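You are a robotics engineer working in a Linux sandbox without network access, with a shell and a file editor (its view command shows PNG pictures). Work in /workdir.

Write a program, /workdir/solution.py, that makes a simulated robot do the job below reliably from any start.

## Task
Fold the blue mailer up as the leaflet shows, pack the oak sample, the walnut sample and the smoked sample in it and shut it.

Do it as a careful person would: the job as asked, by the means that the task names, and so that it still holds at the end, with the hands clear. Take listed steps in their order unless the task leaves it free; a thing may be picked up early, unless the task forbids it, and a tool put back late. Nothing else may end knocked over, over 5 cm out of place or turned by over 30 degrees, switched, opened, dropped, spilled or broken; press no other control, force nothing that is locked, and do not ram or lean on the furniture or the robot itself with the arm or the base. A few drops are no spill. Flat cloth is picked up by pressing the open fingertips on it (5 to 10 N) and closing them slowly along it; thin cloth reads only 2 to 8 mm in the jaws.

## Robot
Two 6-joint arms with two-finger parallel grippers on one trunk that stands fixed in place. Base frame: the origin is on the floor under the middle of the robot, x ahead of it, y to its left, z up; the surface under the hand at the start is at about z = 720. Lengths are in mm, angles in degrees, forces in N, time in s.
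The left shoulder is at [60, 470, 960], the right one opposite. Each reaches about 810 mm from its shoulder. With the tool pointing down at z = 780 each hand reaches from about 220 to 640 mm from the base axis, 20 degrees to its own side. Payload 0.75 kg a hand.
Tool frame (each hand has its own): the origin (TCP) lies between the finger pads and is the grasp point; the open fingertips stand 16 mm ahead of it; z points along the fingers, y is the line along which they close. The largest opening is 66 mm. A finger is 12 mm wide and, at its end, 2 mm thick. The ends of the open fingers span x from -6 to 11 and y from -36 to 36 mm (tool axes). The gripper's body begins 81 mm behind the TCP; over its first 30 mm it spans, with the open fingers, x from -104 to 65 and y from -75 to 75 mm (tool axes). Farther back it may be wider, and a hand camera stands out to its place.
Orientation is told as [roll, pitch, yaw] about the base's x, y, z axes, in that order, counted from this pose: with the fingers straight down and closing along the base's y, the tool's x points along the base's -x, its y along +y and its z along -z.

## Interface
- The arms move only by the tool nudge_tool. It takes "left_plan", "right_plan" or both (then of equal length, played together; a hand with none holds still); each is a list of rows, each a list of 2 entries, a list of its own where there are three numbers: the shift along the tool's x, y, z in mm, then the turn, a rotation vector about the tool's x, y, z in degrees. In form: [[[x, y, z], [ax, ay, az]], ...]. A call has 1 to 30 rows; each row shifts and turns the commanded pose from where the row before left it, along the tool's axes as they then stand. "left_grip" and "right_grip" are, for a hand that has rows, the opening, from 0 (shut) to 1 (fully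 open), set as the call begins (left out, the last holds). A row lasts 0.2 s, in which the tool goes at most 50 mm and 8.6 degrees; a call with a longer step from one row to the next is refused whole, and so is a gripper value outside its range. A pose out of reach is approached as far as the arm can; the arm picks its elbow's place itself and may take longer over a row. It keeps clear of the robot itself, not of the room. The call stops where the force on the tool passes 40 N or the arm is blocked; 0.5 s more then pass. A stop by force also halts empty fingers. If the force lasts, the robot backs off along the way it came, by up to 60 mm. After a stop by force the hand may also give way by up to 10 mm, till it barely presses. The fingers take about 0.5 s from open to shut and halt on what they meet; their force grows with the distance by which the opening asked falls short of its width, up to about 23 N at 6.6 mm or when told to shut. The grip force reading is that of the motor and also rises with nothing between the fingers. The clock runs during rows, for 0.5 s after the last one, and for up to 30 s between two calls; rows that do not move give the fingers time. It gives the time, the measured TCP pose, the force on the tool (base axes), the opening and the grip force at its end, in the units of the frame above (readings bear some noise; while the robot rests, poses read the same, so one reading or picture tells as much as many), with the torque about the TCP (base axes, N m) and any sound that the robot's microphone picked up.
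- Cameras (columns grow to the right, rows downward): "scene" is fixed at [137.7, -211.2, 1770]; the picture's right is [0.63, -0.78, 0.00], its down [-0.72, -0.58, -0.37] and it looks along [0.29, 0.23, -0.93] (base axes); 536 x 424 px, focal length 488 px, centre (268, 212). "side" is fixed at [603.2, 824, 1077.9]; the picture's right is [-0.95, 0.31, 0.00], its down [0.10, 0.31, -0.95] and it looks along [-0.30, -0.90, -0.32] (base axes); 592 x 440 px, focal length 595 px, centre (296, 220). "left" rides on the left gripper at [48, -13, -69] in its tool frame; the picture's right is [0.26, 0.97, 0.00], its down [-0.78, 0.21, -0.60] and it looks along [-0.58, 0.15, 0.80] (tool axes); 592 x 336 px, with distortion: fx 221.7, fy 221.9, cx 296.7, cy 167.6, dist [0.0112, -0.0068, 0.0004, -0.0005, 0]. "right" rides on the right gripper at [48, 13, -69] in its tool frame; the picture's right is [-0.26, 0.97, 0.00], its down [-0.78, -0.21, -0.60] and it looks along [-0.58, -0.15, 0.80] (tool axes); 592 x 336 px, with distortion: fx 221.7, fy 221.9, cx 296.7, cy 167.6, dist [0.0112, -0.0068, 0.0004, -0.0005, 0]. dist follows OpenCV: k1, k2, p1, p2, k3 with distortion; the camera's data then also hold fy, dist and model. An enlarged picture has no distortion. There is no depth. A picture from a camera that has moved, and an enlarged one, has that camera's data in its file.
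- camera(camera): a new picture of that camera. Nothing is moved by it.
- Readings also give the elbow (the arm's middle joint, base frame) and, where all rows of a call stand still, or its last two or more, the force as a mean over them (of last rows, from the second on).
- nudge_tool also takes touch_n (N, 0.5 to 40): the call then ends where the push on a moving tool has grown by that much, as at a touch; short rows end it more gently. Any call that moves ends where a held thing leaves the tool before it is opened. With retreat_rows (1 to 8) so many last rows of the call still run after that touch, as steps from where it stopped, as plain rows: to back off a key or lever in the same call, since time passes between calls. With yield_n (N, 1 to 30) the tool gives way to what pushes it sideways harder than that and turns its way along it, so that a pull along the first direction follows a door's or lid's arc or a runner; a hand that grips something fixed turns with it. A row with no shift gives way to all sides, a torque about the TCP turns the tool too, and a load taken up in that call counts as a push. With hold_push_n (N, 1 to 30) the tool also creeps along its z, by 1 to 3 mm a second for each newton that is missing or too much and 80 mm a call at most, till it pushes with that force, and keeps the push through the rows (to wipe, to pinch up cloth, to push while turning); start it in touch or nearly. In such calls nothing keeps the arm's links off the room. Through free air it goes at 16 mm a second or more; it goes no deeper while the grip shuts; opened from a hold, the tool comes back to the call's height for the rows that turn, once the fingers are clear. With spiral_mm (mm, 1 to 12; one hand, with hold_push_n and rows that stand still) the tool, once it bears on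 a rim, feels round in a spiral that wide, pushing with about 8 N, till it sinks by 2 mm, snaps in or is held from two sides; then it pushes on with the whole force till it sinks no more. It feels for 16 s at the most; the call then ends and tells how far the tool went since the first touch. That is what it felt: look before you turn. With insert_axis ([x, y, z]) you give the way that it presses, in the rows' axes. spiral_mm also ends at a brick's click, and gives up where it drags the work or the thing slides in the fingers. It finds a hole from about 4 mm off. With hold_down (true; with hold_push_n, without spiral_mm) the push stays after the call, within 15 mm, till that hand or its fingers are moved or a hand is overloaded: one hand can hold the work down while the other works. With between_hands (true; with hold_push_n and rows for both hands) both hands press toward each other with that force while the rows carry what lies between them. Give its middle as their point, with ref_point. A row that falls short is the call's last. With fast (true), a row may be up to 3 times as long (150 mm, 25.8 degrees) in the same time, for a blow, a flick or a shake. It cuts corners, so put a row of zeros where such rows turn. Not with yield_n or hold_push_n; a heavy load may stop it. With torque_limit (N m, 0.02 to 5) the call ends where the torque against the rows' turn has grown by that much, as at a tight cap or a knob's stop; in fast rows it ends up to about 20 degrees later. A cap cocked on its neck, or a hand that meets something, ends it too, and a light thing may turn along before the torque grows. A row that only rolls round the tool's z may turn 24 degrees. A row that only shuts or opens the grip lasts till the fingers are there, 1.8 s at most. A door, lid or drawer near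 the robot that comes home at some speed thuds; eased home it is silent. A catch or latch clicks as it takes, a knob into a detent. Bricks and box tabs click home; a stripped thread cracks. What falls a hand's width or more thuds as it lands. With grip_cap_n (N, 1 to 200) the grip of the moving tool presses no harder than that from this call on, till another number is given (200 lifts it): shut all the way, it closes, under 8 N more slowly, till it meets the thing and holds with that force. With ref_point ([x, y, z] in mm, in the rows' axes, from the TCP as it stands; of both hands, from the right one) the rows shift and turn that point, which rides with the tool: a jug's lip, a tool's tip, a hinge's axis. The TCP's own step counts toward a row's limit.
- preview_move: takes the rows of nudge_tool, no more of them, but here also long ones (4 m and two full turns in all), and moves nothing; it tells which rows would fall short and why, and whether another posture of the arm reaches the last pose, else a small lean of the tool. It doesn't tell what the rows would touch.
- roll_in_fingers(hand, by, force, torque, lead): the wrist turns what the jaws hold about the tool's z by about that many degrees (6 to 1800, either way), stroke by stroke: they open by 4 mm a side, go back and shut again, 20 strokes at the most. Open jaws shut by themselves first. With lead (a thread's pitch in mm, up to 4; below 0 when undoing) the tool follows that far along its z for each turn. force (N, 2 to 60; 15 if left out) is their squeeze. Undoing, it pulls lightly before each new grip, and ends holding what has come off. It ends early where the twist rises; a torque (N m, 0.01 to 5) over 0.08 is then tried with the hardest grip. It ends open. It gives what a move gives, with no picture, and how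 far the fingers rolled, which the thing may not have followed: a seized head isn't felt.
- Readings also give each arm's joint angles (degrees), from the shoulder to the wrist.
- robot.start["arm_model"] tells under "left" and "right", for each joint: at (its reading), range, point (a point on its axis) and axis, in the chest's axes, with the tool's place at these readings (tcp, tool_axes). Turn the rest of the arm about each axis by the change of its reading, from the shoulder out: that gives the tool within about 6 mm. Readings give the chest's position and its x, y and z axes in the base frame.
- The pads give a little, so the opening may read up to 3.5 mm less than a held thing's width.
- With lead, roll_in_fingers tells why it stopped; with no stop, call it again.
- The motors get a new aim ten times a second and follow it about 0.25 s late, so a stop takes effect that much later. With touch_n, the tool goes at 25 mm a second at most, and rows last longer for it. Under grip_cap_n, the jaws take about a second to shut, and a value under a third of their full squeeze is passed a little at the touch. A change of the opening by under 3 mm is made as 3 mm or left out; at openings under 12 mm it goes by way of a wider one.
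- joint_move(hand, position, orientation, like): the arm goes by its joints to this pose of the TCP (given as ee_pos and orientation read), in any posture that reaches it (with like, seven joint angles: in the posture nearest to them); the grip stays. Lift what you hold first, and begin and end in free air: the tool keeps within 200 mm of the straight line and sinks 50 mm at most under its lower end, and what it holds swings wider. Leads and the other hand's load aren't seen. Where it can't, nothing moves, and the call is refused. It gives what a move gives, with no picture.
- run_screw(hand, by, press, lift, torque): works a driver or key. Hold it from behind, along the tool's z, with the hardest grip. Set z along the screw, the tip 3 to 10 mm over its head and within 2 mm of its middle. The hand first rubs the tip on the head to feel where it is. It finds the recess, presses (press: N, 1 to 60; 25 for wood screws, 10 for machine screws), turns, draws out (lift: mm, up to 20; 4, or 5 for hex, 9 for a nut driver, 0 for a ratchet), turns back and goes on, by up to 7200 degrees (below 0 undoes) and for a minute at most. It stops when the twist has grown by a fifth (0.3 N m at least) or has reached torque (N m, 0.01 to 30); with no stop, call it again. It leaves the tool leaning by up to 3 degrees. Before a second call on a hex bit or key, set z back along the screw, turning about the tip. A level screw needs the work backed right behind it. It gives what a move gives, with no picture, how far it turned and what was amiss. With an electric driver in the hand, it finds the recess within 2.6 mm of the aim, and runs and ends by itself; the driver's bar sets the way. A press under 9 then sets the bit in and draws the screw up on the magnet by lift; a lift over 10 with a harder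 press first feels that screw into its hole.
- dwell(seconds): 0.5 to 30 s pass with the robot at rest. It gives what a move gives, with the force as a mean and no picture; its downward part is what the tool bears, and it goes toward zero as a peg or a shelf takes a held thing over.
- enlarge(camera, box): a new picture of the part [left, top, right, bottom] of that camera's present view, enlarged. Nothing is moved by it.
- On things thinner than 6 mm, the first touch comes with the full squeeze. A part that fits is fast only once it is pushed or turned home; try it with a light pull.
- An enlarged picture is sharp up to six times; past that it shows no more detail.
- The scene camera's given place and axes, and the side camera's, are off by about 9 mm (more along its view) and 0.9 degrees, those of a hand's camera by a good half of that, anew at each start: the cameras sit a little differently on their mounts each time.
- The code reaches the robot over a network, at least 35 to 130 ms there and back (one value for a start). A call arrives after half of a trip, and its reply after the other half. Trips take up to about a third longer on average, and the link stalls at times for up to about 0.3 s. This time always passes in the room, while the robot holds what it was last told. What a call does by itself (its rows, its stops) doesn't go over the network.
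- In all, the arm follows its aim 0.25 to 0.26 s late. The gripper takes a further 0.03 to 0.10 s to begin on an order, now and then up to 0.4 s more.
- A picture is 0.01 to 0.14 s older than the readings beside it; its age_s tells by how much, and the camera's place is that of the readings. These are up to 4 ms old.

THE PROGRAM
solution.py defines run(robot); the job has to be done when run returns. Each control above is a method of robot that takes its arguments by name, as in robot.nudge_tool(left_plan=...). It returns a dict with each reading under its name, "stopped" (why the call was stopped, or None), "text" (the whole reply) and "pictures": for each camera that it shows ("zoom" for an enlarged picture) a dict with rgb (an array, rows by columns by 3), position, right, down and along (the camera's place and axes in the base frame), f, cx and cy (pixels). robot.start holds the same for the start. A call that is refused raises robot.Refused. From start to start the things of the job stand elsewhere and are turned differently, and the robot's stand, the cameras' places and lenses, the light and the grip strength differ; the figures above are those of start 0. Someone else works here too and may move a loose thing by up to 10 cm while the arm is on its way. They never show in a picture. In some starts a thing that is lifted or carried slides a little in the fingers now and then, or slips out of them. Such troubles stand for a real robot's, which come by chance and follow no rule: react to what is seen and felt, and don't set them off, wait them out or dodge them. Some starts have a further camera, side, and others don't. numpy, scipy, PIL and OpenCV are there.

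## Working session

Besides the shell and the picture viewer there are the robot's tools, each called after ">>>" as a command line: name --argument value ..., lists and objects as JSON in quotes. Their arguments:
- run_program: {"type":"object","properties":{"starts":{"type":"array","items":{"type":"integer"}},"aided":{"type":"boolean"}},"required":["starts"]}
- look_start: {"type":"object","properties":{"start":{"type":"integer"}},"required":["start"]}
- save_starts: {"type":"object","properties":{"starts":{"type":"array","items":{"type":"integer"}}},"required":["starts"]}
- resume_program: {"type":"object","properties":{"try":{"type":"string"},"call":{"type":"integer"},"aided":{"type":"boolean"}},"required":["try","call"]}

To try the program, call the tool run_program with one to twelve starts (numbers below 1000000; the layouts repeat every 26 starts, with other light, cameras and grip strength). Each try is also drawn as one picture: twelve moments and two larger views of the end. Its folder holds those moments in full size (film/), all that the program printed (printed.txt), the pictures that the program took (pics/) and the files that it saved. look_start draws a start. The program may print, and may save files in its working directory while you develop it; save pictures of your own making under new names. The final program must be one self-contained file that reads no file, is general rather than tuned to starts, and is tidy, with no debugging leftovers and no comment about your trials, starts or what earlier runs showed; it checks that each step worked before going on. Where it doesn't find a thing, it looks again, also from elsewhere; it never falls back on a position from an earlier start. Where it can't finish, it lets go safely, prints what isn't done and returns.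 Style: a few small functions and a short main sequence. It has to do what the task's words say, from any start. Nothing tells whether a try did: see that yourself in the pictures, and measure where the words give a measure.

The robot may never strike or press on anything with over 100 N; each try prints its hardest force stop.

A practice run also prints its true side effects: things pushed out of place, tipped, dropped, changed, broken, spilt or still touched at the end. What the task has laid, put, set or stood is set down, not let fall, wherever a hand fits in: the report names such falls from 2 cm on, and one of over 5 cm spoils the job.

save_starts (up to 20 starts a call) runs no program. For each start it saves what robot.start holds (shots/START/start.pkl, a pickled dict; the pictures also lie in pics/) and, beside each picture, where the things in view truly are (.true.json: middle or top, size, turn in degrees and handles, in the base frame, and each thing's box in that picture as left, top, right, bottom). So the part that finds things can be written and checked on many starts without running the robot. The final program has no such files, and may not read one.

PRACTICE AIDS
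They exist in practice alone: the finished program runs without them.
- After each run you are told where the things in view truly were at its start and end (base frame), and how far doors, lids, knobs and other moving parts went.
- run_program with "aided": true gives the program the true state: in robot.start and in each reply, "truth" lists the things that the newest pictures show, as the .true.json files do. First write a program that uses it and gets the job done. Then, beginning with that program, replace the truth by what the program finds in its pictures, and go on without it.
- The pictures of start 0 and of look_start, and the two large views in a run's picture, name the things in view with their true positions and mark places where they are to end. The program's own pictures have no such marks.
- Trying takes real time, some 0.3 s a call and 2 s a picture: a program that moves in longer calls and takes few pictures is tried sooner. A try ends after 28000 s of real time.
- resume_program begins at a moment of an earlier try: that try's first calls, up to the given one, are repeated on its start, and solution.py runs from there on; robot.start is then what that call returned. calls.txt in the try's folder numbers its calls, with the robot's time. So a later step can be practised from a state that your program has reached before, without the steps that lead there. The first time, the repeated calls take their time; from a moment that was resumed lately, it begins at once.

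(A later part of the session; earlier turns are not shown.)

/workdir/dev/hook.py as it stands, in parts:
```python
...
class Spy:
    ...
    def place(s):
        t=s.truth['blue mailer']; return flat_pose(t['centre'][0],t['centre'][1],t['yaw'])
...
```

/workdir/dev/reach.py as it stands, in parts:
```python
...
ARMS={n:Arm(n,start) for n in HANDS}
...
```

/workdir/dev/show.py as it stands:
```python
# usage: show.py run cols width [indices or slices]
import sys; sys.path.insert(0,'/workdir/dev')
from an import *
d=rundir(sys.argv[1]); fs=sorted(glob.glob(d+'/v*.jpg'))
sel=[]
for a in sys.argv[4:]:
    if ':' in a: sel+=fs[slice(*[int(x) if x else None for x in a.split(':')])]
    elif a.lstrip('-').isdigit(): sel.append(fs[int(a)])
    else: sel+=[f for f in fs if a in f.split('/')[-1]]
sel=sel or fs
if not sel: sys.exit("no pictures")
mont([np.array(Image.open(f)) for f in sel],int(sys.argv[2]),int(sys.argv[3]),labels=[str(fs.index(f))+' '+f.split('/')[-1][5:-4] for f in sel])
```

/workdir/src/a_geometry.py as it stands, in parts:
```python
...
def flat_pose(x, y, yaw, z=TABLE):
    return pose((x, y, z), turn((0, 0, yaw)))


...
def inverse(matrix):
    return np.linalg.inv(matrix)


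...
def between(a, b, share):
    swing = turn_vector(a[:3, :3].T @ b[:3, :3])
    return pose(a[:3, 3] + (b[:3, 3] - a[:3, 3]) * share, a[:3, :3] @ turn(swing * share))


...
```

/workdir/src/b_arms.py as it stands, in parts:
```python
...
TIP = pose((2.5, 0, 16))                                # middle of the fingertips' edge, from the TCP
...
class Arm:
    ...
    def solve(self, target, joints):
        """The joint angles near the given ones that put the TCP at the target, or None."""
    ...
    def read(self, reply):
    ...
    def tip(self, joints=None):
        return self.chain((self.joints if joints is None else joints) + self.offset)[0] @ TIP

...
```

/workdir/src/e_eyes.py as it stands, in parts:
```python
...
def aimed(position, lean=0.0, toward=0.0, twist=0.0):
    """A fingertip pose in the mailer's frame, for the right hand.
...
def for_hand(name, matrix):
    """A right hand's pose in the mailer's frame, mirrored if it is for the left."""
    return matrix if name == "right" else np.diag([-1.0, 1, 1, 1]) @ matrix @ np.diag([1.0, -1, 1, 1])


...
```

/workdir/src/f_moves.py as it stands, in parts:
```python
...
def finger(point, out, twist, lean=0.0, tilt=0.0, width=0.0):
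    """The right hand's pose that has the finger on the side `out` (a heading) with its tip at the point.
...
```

>>> resume_program --try "026_start25" --call 140 --aided true

```text
start 25: the program ran to its end; ended at 350 s after 89 calls; force stops 0; side effects: post box right inner is still touched; picture: runs/030_start25/film.png
truly, at the start (base frame, mm): blue mailer middle [312.0, -28.0, 721.0], turned -84.0 degrees; oak sample middle [549.0, 376.0, 728.0], turned 162.0 degrees; blue mailer inside top [316.0, -27.0, 723.0], turned -84.0 degrees; walnut sample middle [514.0, 273.0, 728.0], turned 127.0 degrees; smoked sample middle [447.0, -216.0, 728.0], turned -90.0 degrees; blue mailer right outer wall middle [324.0, -146.0, 721.0], turned to -0.0 degrees (shut 90.0, open 0.0); blue mailer back wall middle [393.0, -19.0, 721.0], turned to -0.0 degrees (shut 90.0, open 0.0); blue mailer right back ear middle [403.0, -126.0, 721.0], turned to 0.0 degrees (shut 90.0, open 0.0); blue mailer right wall top middle [327.0, -180.0, 721.0], turned to -0.0 degrees (shut 90.0, open 0.0); blue mailer front wall middle [230.0, -36.0, 721.0], turned to 0.0 degrees (shut 90.0, open 0.0); blue mailer right front ear middle [242.0, -143.0, 721.0], turned to -0.0 degrees (shut 90.0, open 0.0); blue mailer right inner wall middle [330.0, -212.0, 721.0], turned to -0.0 degrees (shut 90.0, open 0.0); blue mailer lid middle [473.0, -11.0, 721.0], turned to -0.0 degrees (shut 90.0, open 0.0); blue mailer right lid wing middle [483.0, -110.0, 721.0], turned to 0.0 degrees (shut 90.0, open 0.0); blue mailer left inner wall middle [293.0, 157.0, 721.0], turned to -0.0 degrees (shut 90.0, open 0.0); blue mailer left back ear middle [381.0, 87.0, 721.0], turned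 to 0.0 degrees (shut 90.0, open 0.0)
truly, at the end (base frame, mm): blue mailer middle [393.0, -11.0, 722.0], turned -88.0 degrees; oak sample middle [549.0, 376.0, 728.0], turned 162.0 degrees; blue mailer inside top [397.0, -11.0, 723.0], turned -88.0 degrees; walnut sample middle [514.0, 273.0, 728.0], turned 127.0 degrees; smoked sample middle [470.0, -215.0, 728.0], turned -90.0 degrees; blue mailer right inner wall middle [400.0, -196.0, 721.0], turned to 0.9 degrees (shut 90.0, open 0.0); blue mailer right wall top middle [399.0, -163.0, 721.0], turned to -0.8 degrees (shut 90.0, open 0.0); blue mailer left inner wall middle [386.0, 175.0, 722.0], turned to 0.3 degrees (shut 90.0, open 0.0); blue mailer right outer wall middle [397.0, -130.0, 722.0], turned to -0.0 degrees (shut 90.0, open 0.0); blue mailer left wall top middle [387.0, 142.0, 722.0], turned to -0.3 degrees (shut 90.0, open 0.0); blue mailer left outer wall middle [388.0, 108.0, 722.0], turned to 0.1 degrees (shut 90.0, open 0.0); blue mailer left back ear middle [430.0, 94.0, 752.0], turned to 37.1 degrees (shut 90.0, open 0.0); blue mailer right back ear middle [428.0, -95.0, 753.0], turned to 89.4 degrees (shut 90.0, open 0.0); blue mailer right front ear middle [359.0, -97.0, 755.0], turned to 90.7 degrees (shut 90.0, open 0.0); blue mailer left front ear middle [352.0, 77.0, 755.0], turned to 78.9 degrees (shut 90.0, open 0.0); blue mailer left lid wing middle [451.0, 91.0, 832.0], turned to -0.0 degrees (shut 90.0, open 0.0)
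truly, parts that move: blue mailer right outer wall turns from 90 (shut) to 0 (open) degrees: -0 at the start, -0.7 to 0.3 on the way, -0 at the end; blue mailer back wall turns from 90 (shut) to 0 (open) degrees: -0 at the start, -0 to 145.9 on the way, 84.4 at the end; blue mailer right back ear turns from 90 (shut) to 0 (open) degrees: 0 at the start, -22 to 153.2 on the way, 89.4 at the end; blue mailer right wall top turns from 90 (shut) to 0 (open) degrees: -0 at the start, -0.8 to 0.3 on the way, -0.8 at the end; blue mailer front wall turns from 90 (shut) to 0 (open) degrees: 0 at the start, 0 to 154.4 on the way, 78.4 at the end; blue mailer right front ear turns from 90 (shut) to 0 (open) degrees: -0 at the start, -50 to 155.3 on the way, 90.7 at the end; blue mailer right inner wall turns from 90 (shut) to 0 (open) degrees: -0 at the start, -0 to 0.9 on the way, 0.9 at the end; blue mailer lid turns from 90 (shut) to 0 (open) degrees: -0 at the start, -0.2 to 5 on the way, 1.5 at the end
```

```bash
cd /workdir; cat runs/030_start25/log.txt | cut -c1-220; python3 dev/show.py 030 4 400
```

```text
#143 at bw=38.8 fw=130.2 lfe=-0.8 liw=0.6 lwt=-0.6 rfe=-0.8 [[386.0, -8.0, 722.0], -85.0, 0]
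    right at [21.4 -0.8 39.4] err [ 2.2 -0.  -2.6] F [ 7.  -9.6  5.1]
#145 at bw=38.8 fw=135.4 lfe=-1.1 liw=0.6 lwt=-0.6 rfe=-1.2 [[386.0, -8.0, 722.0], -85.0, 0]
    right at [21.4  1.9 36.6] err [ 2.2 -0.8 -2. ] F [ 6.3 -8.4 11.3]
#147 at bw=38.8 fw=140.1 lfe=-6.5 liw=0.6 lwt=-0.6 rfe=-6.5 [[386.0, -8.0, 721.0], -85.0, 0]
    right at [21.1  4.4 33.6] err [ 1.9 -1.5 -1.2] F [ 7.9 -9.1 14.9]
#149 at bw=38.8 fw=145.0 lfe=-17.3 liw=0.6 lwt=-0.6 rfe=-17.3 [[386.0, -8.0, 721.0], -85.0, 0]
    right at [21.5  6.5 31.1] err [ 2.2 -2.1  0.4] F [ 2.5 -4.3 19.9]
#151 at bw=38.8 fw=149.4 lfe=-28.0 liw=0.6 lwt=-0.6 rfe=-28.0 [[386.0, -8.0, 721.0], -85.0, 0]
    right at [21.5  6.5 31.1] err [ 2.2 -2.1  0.4] F [ 2.5 -4.3 19.9]
#153 held bw=38.8 fw=154.4 lfe=-50.0 liw=0.6 lwt=-0.6 rfe=-50.0 [[386.0, -8.0, 721.0], -85.0, 0]
#156 rel fw=91.2 lfe=-22.6 liw=0.6 lwt=-0.6 rfe=-22.6 [[386.0, -8.0, 722.0], -85.0, 0]
#164 rel lfe=-22.6 liw=0.5 lwt=-0.5 lid=1.2 rlw=8.6 [[386.0, -8.0, 721.0], -85.0, 0]
#166 under bw=67.8 lfe=-22.6 liw=0.5 lwt=-0.5 lid=1.2 rlw=8.6 box [[386.0, -8.0, 721.0], -85.0, 0]
#168 132 lfe=-22.6 liw=0.5 lwt=-0.5 lid=3.7 rfe=-22.6 rlw=9.4 box [[386.0, -8.0, 722.0], -85.0, 0]
#170 slid bw=135.6 fw=91.2 lbe=-1.6 liw=0.5 lwt=-0.5 lid=1.1 rbe=-1.6 rfe=-22.6 rlw=8.4 box [[386.0, -8.0, 721.0], -85.0, 0]
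    right at [52.6 12.6 32.1] err [-3.5  1.8  4.9] F [-8.5 11.4 10.8]
#172 at bw=144.5 fw=91.1 lbe=-17.2 liw=0.5 lwt=-0.5 lid=1.1 rbe=-17.2 rfe=-22.6 rlw=8.4 [[385.0, -8.0, 721.0], -85.0, 0]
    right at [52.6 12.6 32.1] err [-3.5  1.8  4.9] F [-8.5 11.4 10.8]
#174 held bw=145.9 fw=91.1 lbe=-22.0 liw=0.5 lwt=-0.5 lid=1.1 rbe=-22.0 rfe=-22.6 rlw=8.4 box [[385.0, -8.0, 721.0], -85.0, 0]
#179 rel lbe=-8.4 lfe=-22.6 liw=0.5 lwt=-0.4 rbe=-8.4 rlw=8.5 box [[383.0, -9.0, 722.0], -86.0, 0]
#186 held bw=71.2 fw=81.9 lbe=-8.4 lfe=-22.6 liw=0.5 lwt=-0.5 rbe=-8.4 rfe=155.2 row=-0.5 [[383.0, -9.0, 722.0], -86.0, 0]
#189 rel lbe=-8.4 lfe=-22.6 liw=0.5 lwt=-0.5 rbe=-8.4 rfe=90.8 rlw=16.0 [[383.0, -9.0, 722.0], -86.0, 0]
#195 held bw=74.3 fw=81.8 lbe=-8.4 liw=0.5 lwt=-0.5 rbe=153.2 rfe=91.3 rlw=15.9 rwt=0.3 [[383.0, -9.0, 721.0], -86.0, 0]
#198 rel lbe=-8.4 lfe=-22.5 liw=0.5 lwt=-0.5 rbe=89.5 rfe=90.8 rlw=15.9 rwt=0.3 [[383.0, -9.0, 722.0], -86.0, 0]
#215 held bw=74.2 fw=78.4 lbe=-8.4 lfe=165.4 lwt=-0.3 rbe=89.4 rfe=90.7 riw=0.9 rwt=-0.8 [[393.0, -11.0, 722.0], -88.0, 0]
#218 rel lbe=-8.4 lfe=97.1 liw=0.3 lwt=-0.3 rbe=89.4 rfe=90.7 riw=0.9 rlw=15.9 rwt=-0.8 [[393.0, -11.0, 722.0], -88.0, 0]
#224 held bw=84.4 lbe=37.1 lfe=97.0 lwt=-0.3 rbe=89.4 rfe=90.7 riw=0.9 rwt=-0.8 [[393.0, -11.0, 722.0], -88.0, 0]
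#227 rel lbe=37.1 lfe=78.9 liw=0.3 lwt=-0.3 rbe=89.4 rfe=90.7 riw=0.9 rwt=-0.8 [[393.0, -11.0, 722.0], -88.0, 0]
#229 ears lbe=37.1 lfe=78.9 liw=0.3 lwt=-0.3 rbe=89.4 rfe=90.7 riw=0.9 rwt=-0.8 box [[393.0, -11.0, 722.0], -88.0, 0]
```

View /workdir/dev/a.png

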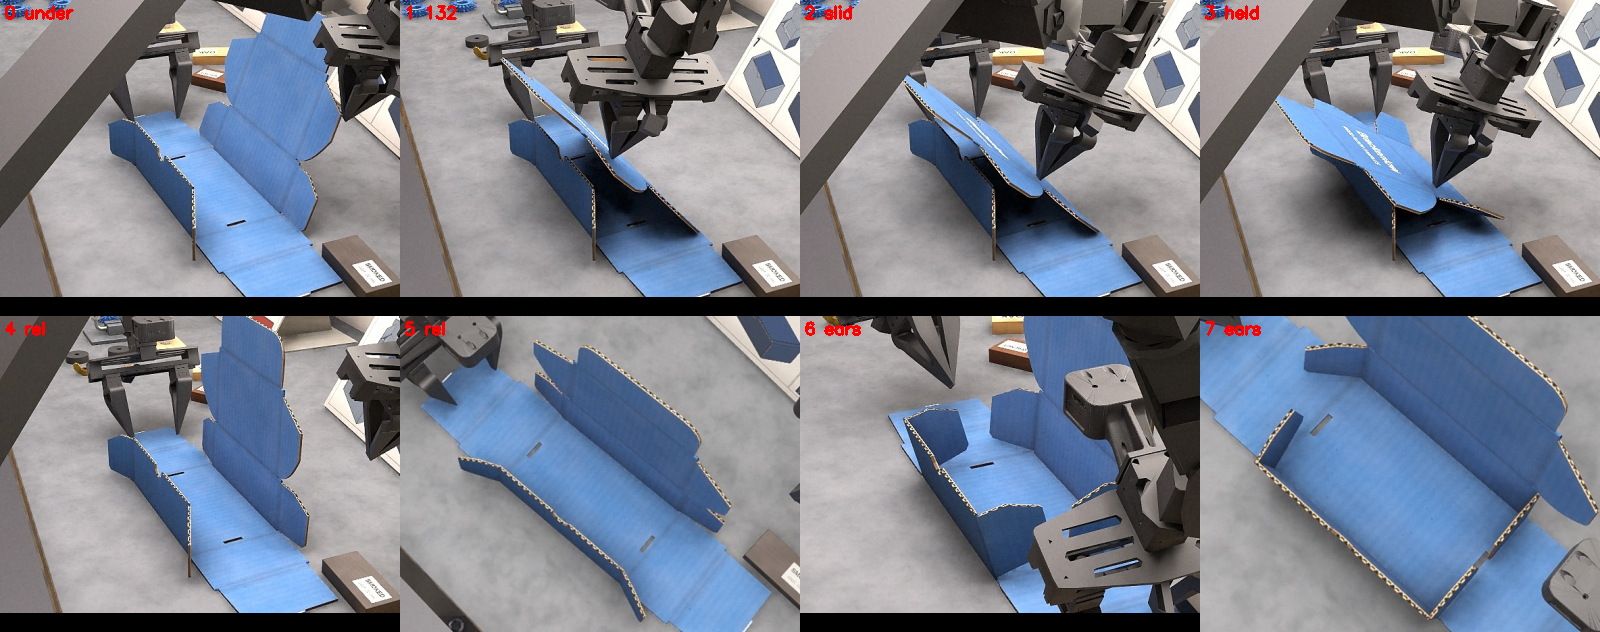

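```bash
cd /workdir
cat > /tmp/r1.py <<'EOF'
exec(open('/workdir/dev/reach.py').read())
print(ARMS['right'].limits.T)
def ik2(n,place,ps):
    a=ARMS[n]; j=a.joints.copy(); T0=a.tip(j)
    for p in ps:
        T=place@for_hand(n,p)
        for s in np.linspace(0,1,8)[1:]:
            j=a.solve(between(T0,T,s)@inverse(TIP),j)
            if j is None: return None
        T0=T
    return j.round().astype(int)
for X in (370,395):
  pl=flat_pose(X,0,-90)
  for tag,p in (('catch',finger((215,-15,0),0,90,15,0,66)),('up',finger((90,-15,115),0,90,25,-10,66)),('start',finger((180,-15,55),180,90,-30,-10,50)),('p0',finger((90,-15,100),180,90,-30,-10,50)),('p100',finger((47,-15,60),180,90,-30,-10,50)),('sq',finger((80,-15,20),180,90,0,-10,10)),('hold',aimed((30,-15,3),0,0,90))):
    print(X,tag,ik2('right',pl,[aimed((200,0,150),0,0,0),p]))
EOF
python3 /tmp/r1.py
```

```text
[[-175. -104.    2. -175. -105. -175.]
 [ 175.   70.  178.  175.  126.  175.]]
370 catch [  38   31  115   27   27 -165]
370 up [  51   22  103   15   30 -138]
370 start [  32   23  130   85   19 -226]
370 p0 [  44   21  117   48   18 -176]
370 p100 [  48   31  110   52   14 -176]
370 sq [  56   40   91  -12   44 -116]
370 hold [  56   52   70    0   58 -124]
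395 catch [  36   33  110   25   30 -165]
395 up [  48   25   99   16   32 -142]
395 start [  29   25  126   77   21 -219]
395 p0 [  41   24  113   45   21 -176]
395 p100 [  46   33  106   47   17 -174]
395 sq [  53   42   87  -11   46 -119]
395 hold [  54   55   64    0   61 -126]
```

```bash
cd /workdir; ls; ls dev src runs | head -100; wc -l src/*.py dev/*.py
```

```text
__pycache__
dev
pics
runs
shots
solution.py
src
start0
dev:
a.png
an.py
b.png
base.py
build.sh
common.py
dry.py
e1.py
e10.py
e11.py
e12.py
e13.py
e14.py
e15.py
e16.py
e17.py
e2.py
e3.py
e4.py
e5.py
e6.py
e7.py
e8.py
e9.py
geo.py
hook.py
kin.py
m0.png
m1.png
m2.png
mont.py
pnp.py
reach.py
rect.py
show.py
tq.py
tq2.py

runs:
003_start3
004_start7
005_start14
006_start14
007_start25
008_start25
009_start25
010_start25
011_start25
012_start25
013_start25
014_start25
015_start25
016_start25
017_start25
018_start25
019_start25
020_start25
021_start25
022_start25
023_start25
024_start25
025_start25
026_start25
027_start25
028_start25
029_start25
030_start25

src:
a_geometry.py
b_arms.py
c_card.py
d_vision.py
e_eyes.py
f_moves.py
   80 src/a_geometry.py
  192 src/b_arms.py
   86 src/c_card.py
  174 src/d_vision.py
   84 src/e_eyes.py
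   23 src/f_moves.py
   20 dev/an.py
   56 dev/base.py
  123 dev/common.py
   62 dev/dry.py
   16 dev/e1.py
   25 dev/e10.py
   20 dev/e11.py
   17 dev/e12.py
   29 dev/e13.py
   36 dev/e14.py
    7 dev/e15.py
   26 dev/e16.py
   19 dev/e17.py
   29 dev/e2.py
   21 dev/e3.py
   26 dev/e4.py
   28 dev/e5.py
   21 dev/e6.py
   26 dev/e7.py
   16 dev/e8.py
   13 dev/e9.py
   16 dev/geo.py
   49 dev/hook.py
   51 dev/kin.py
   12 dev/mont.py
   52 dev/pnp.py
   39 dev/reach.py
   19 dev/rect.py
   12 dev/show.py
   12 dev/tq.py
   20 dev/tq2.py
 1557 total
```

```bash
cd /workdir; cat src/a_geometry.py src/b_arms.py src/c_card.py
```

```text
"""Fold the blue mailer as its leaflet shows, pack the three wood samples and shut it.

Lengths are in mm, angles in degrees, poses are 4 x 4 matrices. The mailer's frame lies on
the table under the middle of its floor: u to the right, v toward the lid, w up.
"""
import cv2
import numpy as np
from scipy import ndimage
from scipy.optimize import least_squares
from scipy.spatial.transform import Rotation

TABLE = 720.0
CARD = 3.0
HANDS = {"left": -1, "right": 1}


class Trouble(Exception):
    """A step that did not work."""


class Slip(Trouble):
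    """The robot stopped because what lay between its fingers gave way."""


# ---------------------------------------------------------------- geometry

def unit(vector):
    vector = np.asarray(vector, float)
    return vector / np.linalg.norm(vector)


def turn(vector):
    """The rotation matrix of a rotation vector in degrees."""
    return cv2.Rodrigues(np.radians(np.asarray(vector, float)))[0]


def turn_vector(matrix):
    return np.degrees(Rotation.from_matrix(matrix[:3, :3]).as_rotvec())


def pose(position=(0, 0, 0), rotation=np.eye(3)):
    matrix = np.eye(4)
    matrix[:3, :3], matrix[:3, 3] = rotation, position
    return matrix


def flat_pose(x, y, yaw, z=TABLE):
    return pose((x, y, z), turn((0, 0, yaw)))


def yaw_of(matrix):
    return np.degrees(np.arctan2(matrix[1, 0], matrix[0, 0]))


def hinge(point, axis, angle):
    rotation = turn(np.asarray(axis) * angle)
    return pose(point - rotation @ point, rotation)


def inverse(matrix):
    return np.linalg.inv(matrix)


def carry(matrix, points):
    return np.asarray(points, float) @ matrix[:3, :3].T + matrix[:3, 3]


def between(a, b, share):
    swing = turn_vector(a[:3, :3].T @ b[:3, :3])
    return pose(a[:3, 3] + (b[:3, 3] - a[:3, 3]) * share, a[:3, :3] @ turn(swing * share))


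def gap(a, b):
    """Distance and angle between two poses."""
    return np.linalg.norm(a[:3, 3] - b[:3, 3]), np.linalg.norm(turn_vector(a[:3, :3].T @ b[:3, :3]))


def wrap(angle, period=360):
    return (angle + period / 2) % period - period / 2


# ---------------------------------------------------------------- the arms

TIP = pose((2.5, 0, 16))                                # middle of the fingertips' edge, from the TCP
JOINTS = [0, 1, 3, 4, 5, 6]                             # the readings that are real joints
FRICTION = np.array([0.25, 0.68, 0.42, 0.2, 0.25, 0.2])  # how far each joint trails its command
SOFTNESS = np.array([0.85, 0.29, 0.4, 2.5, 0.95, 3.5])   # how far each joint gives, degrees per N m
OPENING = 66.0


class Arm:
    """One arm's model. Poses are those of the fingertips as they truly stand."""

    def __init__(self, name, start):
        model, chest = start["arm_model"][name], np.array(start["chest position"])
        self.name = name
        self.rest = np.array(model["at"])[JOINTS]
        self.limits = np.array(model["range"])[JOINTS]
        self.points = np.array(model["point"])[JOINTS] + chest
        self.axes = [unit(axis) for axis in np.array(model["axis"])[JOINTS]]
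        tool_axes = Rotation.from_matrix(np.array(model["tool_axes"]).T).as_matrix()
        self.tool = pose(model["tcp"] + chest, tool_axes)
        self.offset = np.zeros(6)                       # true minus read joint angles
        self.lag = np.array([FRICTION, -FRICTION])      # read minus commanded, going down and going up
        self.read(start)
        self.mount = inverse(self.chain(self.joints)[0]) @ camera_pose(start["pictures"][name])
        self.adopt()

    def chain(self, joints):
        """The TCP's pose and the joints' points and axes."""
        motion, points, axes = np.eye(4), [], []
        for point, axis, angle in zip(self.points, self.axes, joints - self.rest):
            points.append(carry(motion, point))
            axes.append(motion[:3, :3] @ axis)
            motion = motion @ hinge(point, axis, angle)
        return motion @ self.tool, np.array(points), np.array(axes)

    def solve(self, target, joints):
        """The joint angles near the given ones that put the TCP at the target, or None."""
        joints = np.array(joints, float)
        for _ in range(40):
            now, points, axes = self.chain(joints)
            error = np.r_[target[:3, 3] - now[:3, 3], turn_vector(target[:3, :3] @ now[:3, :3].T)]
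            if np.abs(error).max() < 0.01:
                return joints
            jacobian = np.vstack([np.radians(np.cross(axes, now[:3, 3] - points).T), axes.T])
            step = np.linalg.solve(jacobian.T @ jacobian + 1e-4 * np.eye(6), jacobian.T @ error)
            joints += step * min(1, 15 / np.abs(step).max())
        return None

    def joints_for(self, tip, near):
        joints = self.solve(tip @ inverse(TIP), near + self.offset)
        if joints is None:
            return None
        joints -= self.offset
        inside = (joints > self.limits[:, 0] + 2) & (joints < self.limits[:, 1] - 2)
        return joints if inside.all() and joints[2] > 18 else None

    def read(self, reply):
        angles = reply[self.name + "_orientation"]
        rotation = Rotation.from_euler("xyz", angles, degrees=True).as_matrix() @ np.diag([-1, 1, -1])
        coarse = np.array(reply[self.name + "_joint angles"])[JOINTS]
        fine = self.solve(pose(reply[self.name + "_ee_pos"], rotation), coarse)
        self.joints = coarse if fine is None or np.abs(fine - coarse).max() > 0.3 else fine
        self.width = reply[self.name + "_width"]
        self.force = np.array(reply[self.name + "_contact_force"])

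    def adopt(self):
        """Take the place where the arm stands as its goal and its command."""
        self.goal, self.command = self.joints.copy(), self.joints.copy()
        self.drive, self.trim, self.push = np.zeros(6), np.zeros(6), np.zeros(3)

    def tip(self, joints=None):
        return self.chain((self.joints if joints is None else joints) + self.offset)[0] @ TIP

    def aim(self):
        return self.tip(self.goal)

    def levers(self, joints):
        tool, points, axes = self.chain(joints)
        return np.cross(axes, (tool @ TIP)[:3, 3] - points)

    def row_to(self, joints, push):
        """The row that brings the joints there, leading each by what friction and the wanted push hold back."""
        self.drive = np.clip(self.drive + (joints - self.goal) / 0.06, -1, 1)
        self.trim *= np.exp(-np.abs(joints - self.goal))
        share = (self.drive + 1) / 2
        command = joints + self.trim - (self.lag[0] * (1 - share) + self.lag[1] * share)
        command += SOFTNESS * (self.levers(joints) @ push) / 1000
        step = inverse(self.chain(self.command)[0]) @ self.chain(command)[0]
        self.goal, self.command, self.push = joints, command, push
        return [step[:3, 3].tolist(), turn_vector(step).tolist()]

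    def learn(self):
        """Learn the joints' friction from what they, at rest in free air, miss of their goal."""
        for joint in np.flatnonzero(np.abs(self.drive) == 1):
            self.lag[int(self.drive[joint] > 0), joint] -= 0.15 * np.clip(self.goal - self.joints, -1, 1)[joint]

    def correct(self):
        """Drive on the joints that are to blame for the fingertips' error."""
        levers = np.radians(np.linalg.norm(self.levers(self.joints), axis=1))
        miss = np.clip(self.goal - self.joints, -1, 1)
        for joint in np.flatnonzero(np.abs(miss) * levers > 0.5):
            if miss[joint] * self.drive[joint] > 0.99 * abs(miss[joint]):
                self.trim[joint] += 0.7 * miss[joint]
            else:
                self.drive[joint], self.trim[joint] = np.sign(miss[joint]), 0


class Rig:
    """The robot: moves its fingertips along paths and takes pictures."""

    def __init__(self, robot):
        self.robot = robot
        self.arms = {name: Arm(name, robot.start) for name in HANDS}
        self.heard = ""

    def send(self, rows, grips):
        count = max(len(own) for own in rows.values())
        for first in range(0, count, 30):
            arguments = {name + "_plan": own[first:first + 30] for name, own in rows.items()}
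            arguments.update({name + "_grip": width / OPENING for name, width in grips.items()})
            self.take(self.robot.nudge_tool(**arguments))

    def take(self, reply):
        self.heard += reply["text"]
        for arm in self.arms.values():
            arm.read(reply)
        if reply["stopped"]:
            for arm in self.arms.values():
                arm.adopt()
            raise (Slip if "left the tool" in reply["stopped"] else Trouble)(reply["stopped"])

    def move(self, paths, speed=20.0, grips=None, pushes=None):
        """Take each hand through its poses, all hands in step; speed is in mm a row.

        pushes gives, for a hand, the force (N, base axes) that it is to put on the work at each pose.
        """
        paths = {name: np.reshape(path, (-1, 4, 4)) for name, path in paths.items()}
        pushes = {name: np.reshape((pushes or {}).get(name, self.arms[name].push), (-1, 3)) for name in paths}
        tracks = {name: [(self.arms[name].goal, self.arms[name].push)] for name in paths}
        last = {name: self.arms[name].aim() for name in paths}
        for index in range(max(len(path) for path in paths.values())):
            goals = {name: path[min(index, len(path) - 1)] for name, path in paths.items()}
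            gaps = np.array([gap(last[name], goals[name]) for name in paths])
            count = int(np.ceil(max(gaps[:, 0].max() / speed, gaps[:, 1].max() / min(5, speed / 2), 0.5)))
            for name, track in tracks.items():
                forces = np.linspace(track[-1][1], pushes[name][min(index, len(pushes[name]) - 1)], count + 1)
                for step in range(1, count + 1):
                    joints = self.arms[name].joints_for(between(last[name], goals[name], step / count), track[-1][0])
                    if joints is None:
                        raise Trouble(f"the {name} hand cannot reach {goals[name][:3, 3].round()}")
                    track.append((joints, forces[step]))
            last = goals
        try:
            self.send({name: [self.arms[name].row_to(*step) for step in track[1:]]
                       for name, track in tracks.items()}, grips or {})
        except Slip:
            self.move(last, speed, grips, {name: track[-1][1] for name, track in tracks.items()})

    def press(self, name, force):
        """From now on the hand pushes with this force (N, base axes) on what it touches."""
        arm = self.arms[name]
        self.send({name: [arm.row_to(arm.goal, push) for push in np.linspace(arm.push, force, 3)[1:]]}, {})

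    def grip(self, widths, rows=3):
        self.send({name: [[[0, 0, 0], [0, 0, 0]]] * rows for name in widths}, widths)

    def settle(self, *names, within=1.2):
        """Bring hands that are in free air exactly to their goals."""
        for name in names:
            self.arms[name].learn()
        for _ in range(5):
            off = [self.arms[name] for name in names if gap(self.arms[name].tip(), self.arms[name].aim())[0] > within]
            if not off:
                return
            for arm in off:
                arm.correct()
            self.send({arm.name: [arm.row_to(arm.goal, arm.push)] for arm in off}, {})

    def picture(self, camera, box=None):
        if box is None:
            reply = self.robot.camera(camera=camera)
        else:
            reply = self.robot.enlarge(camera=camera, box=[float(edge) for edge in box])
        return next(iter(reply["pictures"].values()))


def camera_pose(picture):
    axes = np.column_stack([picture["right"], picture["down"], picture["along"]])
    return pose(picture["position"], Rotation.from_matrix(axes).as_matrix())


# ---------------------------------------------------------------- the mailer's shape

def across(half):
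    """A whole outline from its right half."""
    return half + [(-u, v) for u, v in half[::-1]]


def lengthwise(half):
    """A whole outline from its far half."""
    return [(u, -v) for u, v in half] + half[::-1]


def cut_panels():
    """name: (parent, a point of the crease, the way the panel lies from it, outline), all in the flat blank."""
    ear = [(85, 54.5), (128.7, 54.5), (132.3, 58), (132.3, 94.5), (107, 108.5), (85, 110.3)]
    wing = [(77, 115), (86.5, 116.5), (104, 126), (117, 139.6), (129.3, 157), (129.3, 188), (77, 206)]
    panels = {
        "floor": (None, (0, 0), (0, 1), across([(88.2, -51.5), (88.2, 51.5)])),
        "front": ("floor", (0, -51.5), (0, -1), across([(4, -103), (10.7, -112.8), (85, -112.8), (85, -51.5)])),
        "back": ("floor", (0, 51.5), (0, 1), across([(85, 51.5), (85, 112.4)])),
        "lid": ("back", (0, 112.4), (0, 1), across([(77, 112.4), (77, 212)])),
        "tuck": ("lid", (0, 212), (0, 1), across([(72.5, 212), (72.5, 249), (70, 259), (62.5, 266.5), (52.5, 269)])),
    }
    for hand, side in HANDS.items():
        for name, parent, crease, outline in (
                ("front ear", "front", 85, [(u, -v) for u, v in ear[::-1]]),
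                ("back ear", "back", 85, ear),
                ("wing", "lid", 77, wing),
                ("outer", "floor", 88.2, lengthwise([(88.2, 52), (149.3, 53)])),
                ("top", hand + " outer", 149.3, lengthwise([(149.3, 49.3), (156.1, 49)])),
                ("inner", hand + " top", 156.1, lengthwise([(156.1, 49), (215, 46)]))):
            panels[f"{hand} {name}"] = (parent, (side * crease, 0), (side, 0),
                                        [(side * u, v) for u, v in outline][::side])
    return {name: (parent, np.array([*point, CARD / 2]), np.array([*way, 0.0]), np.array(outline, float))
            for name, (parent, point, way, outline) in panels.items()}


PANELS = cut_panels()


def rim_samples(name, spacing=4.0):
    """Points round a panel's outline, with their outward normals."""
    outline, samples = PANELS[name][3], []
    for a, b in zip(outline, np.roll(outline, -1, axis=0)):
        count, way = int(np.linalg.norm(b - a) // spacing), unit(b - a)
        samples += [(*(a + (b - a) * (step + 0.5) / count), 0, way[1], -way[0], 0) for step in range(count)]
    return np.array(samples)


RIMS = {name: rim_samples(name) for name in PANELS}


class Mailer:
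    """Where the mailer stands and how far each crease is folded."""

    def __init__(self, place, folds=None):
        self.place = place
        self.folds = dict.fromkeys(list(PANELS)[1:], 0.0) | (folds or {})

    def bent(self, folds):
        return Mailer(self.place, self.folds | folds)

    def frames(self):
        """For each panel, the matrix that takes points of the flat blank to the base frame."""
        frames = {"floor": self.place}
        for name, angle in self.folds.items():
            parent, point, way, _ = PANELS[name]
            frames[name] = frames[parent] @ hinge(point, (way[1], -way[0], 0), angle)
        return frames

    def covers(self, eye, points):
        """How far from the eye each ray through a point first meets card, as a share of the way to the point."""
        nearest = np.full(len(points), np.inf)
        for name, frame in self.frames().items():
            start, ends = carry(inverse(frame), eye), carry(inverse(frame), points)
            share = ((CARD if start[2] > CARD / 2 else 0) - start[2]) / (ends[:, 2] - start[2] + 1e-9)
            hits = (start + share[:, None] * (ends - start))[:, :2]
            outline = PANELS[name][3]
            a, b = outline[:, None], np.roll(outline, -1, axis=0)[:, None]
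            spans = (a[..., 1] > hits[:, 1]) != (b[..., 1] > hits[:, 1])
            crossing = a[..., 0] + (hits[:, 1] - a[..., 1]) * (b - a)[..., 0] / ((b - a)[..., 1] + 1e-9)
            inside = (spans & (crossing > hits[:, 0])).sum(axis=0) % 2 == 1
            nearest = np.where(inside & (share > 0), np.minimum(nearest, share), nearest)
        return nearest
```

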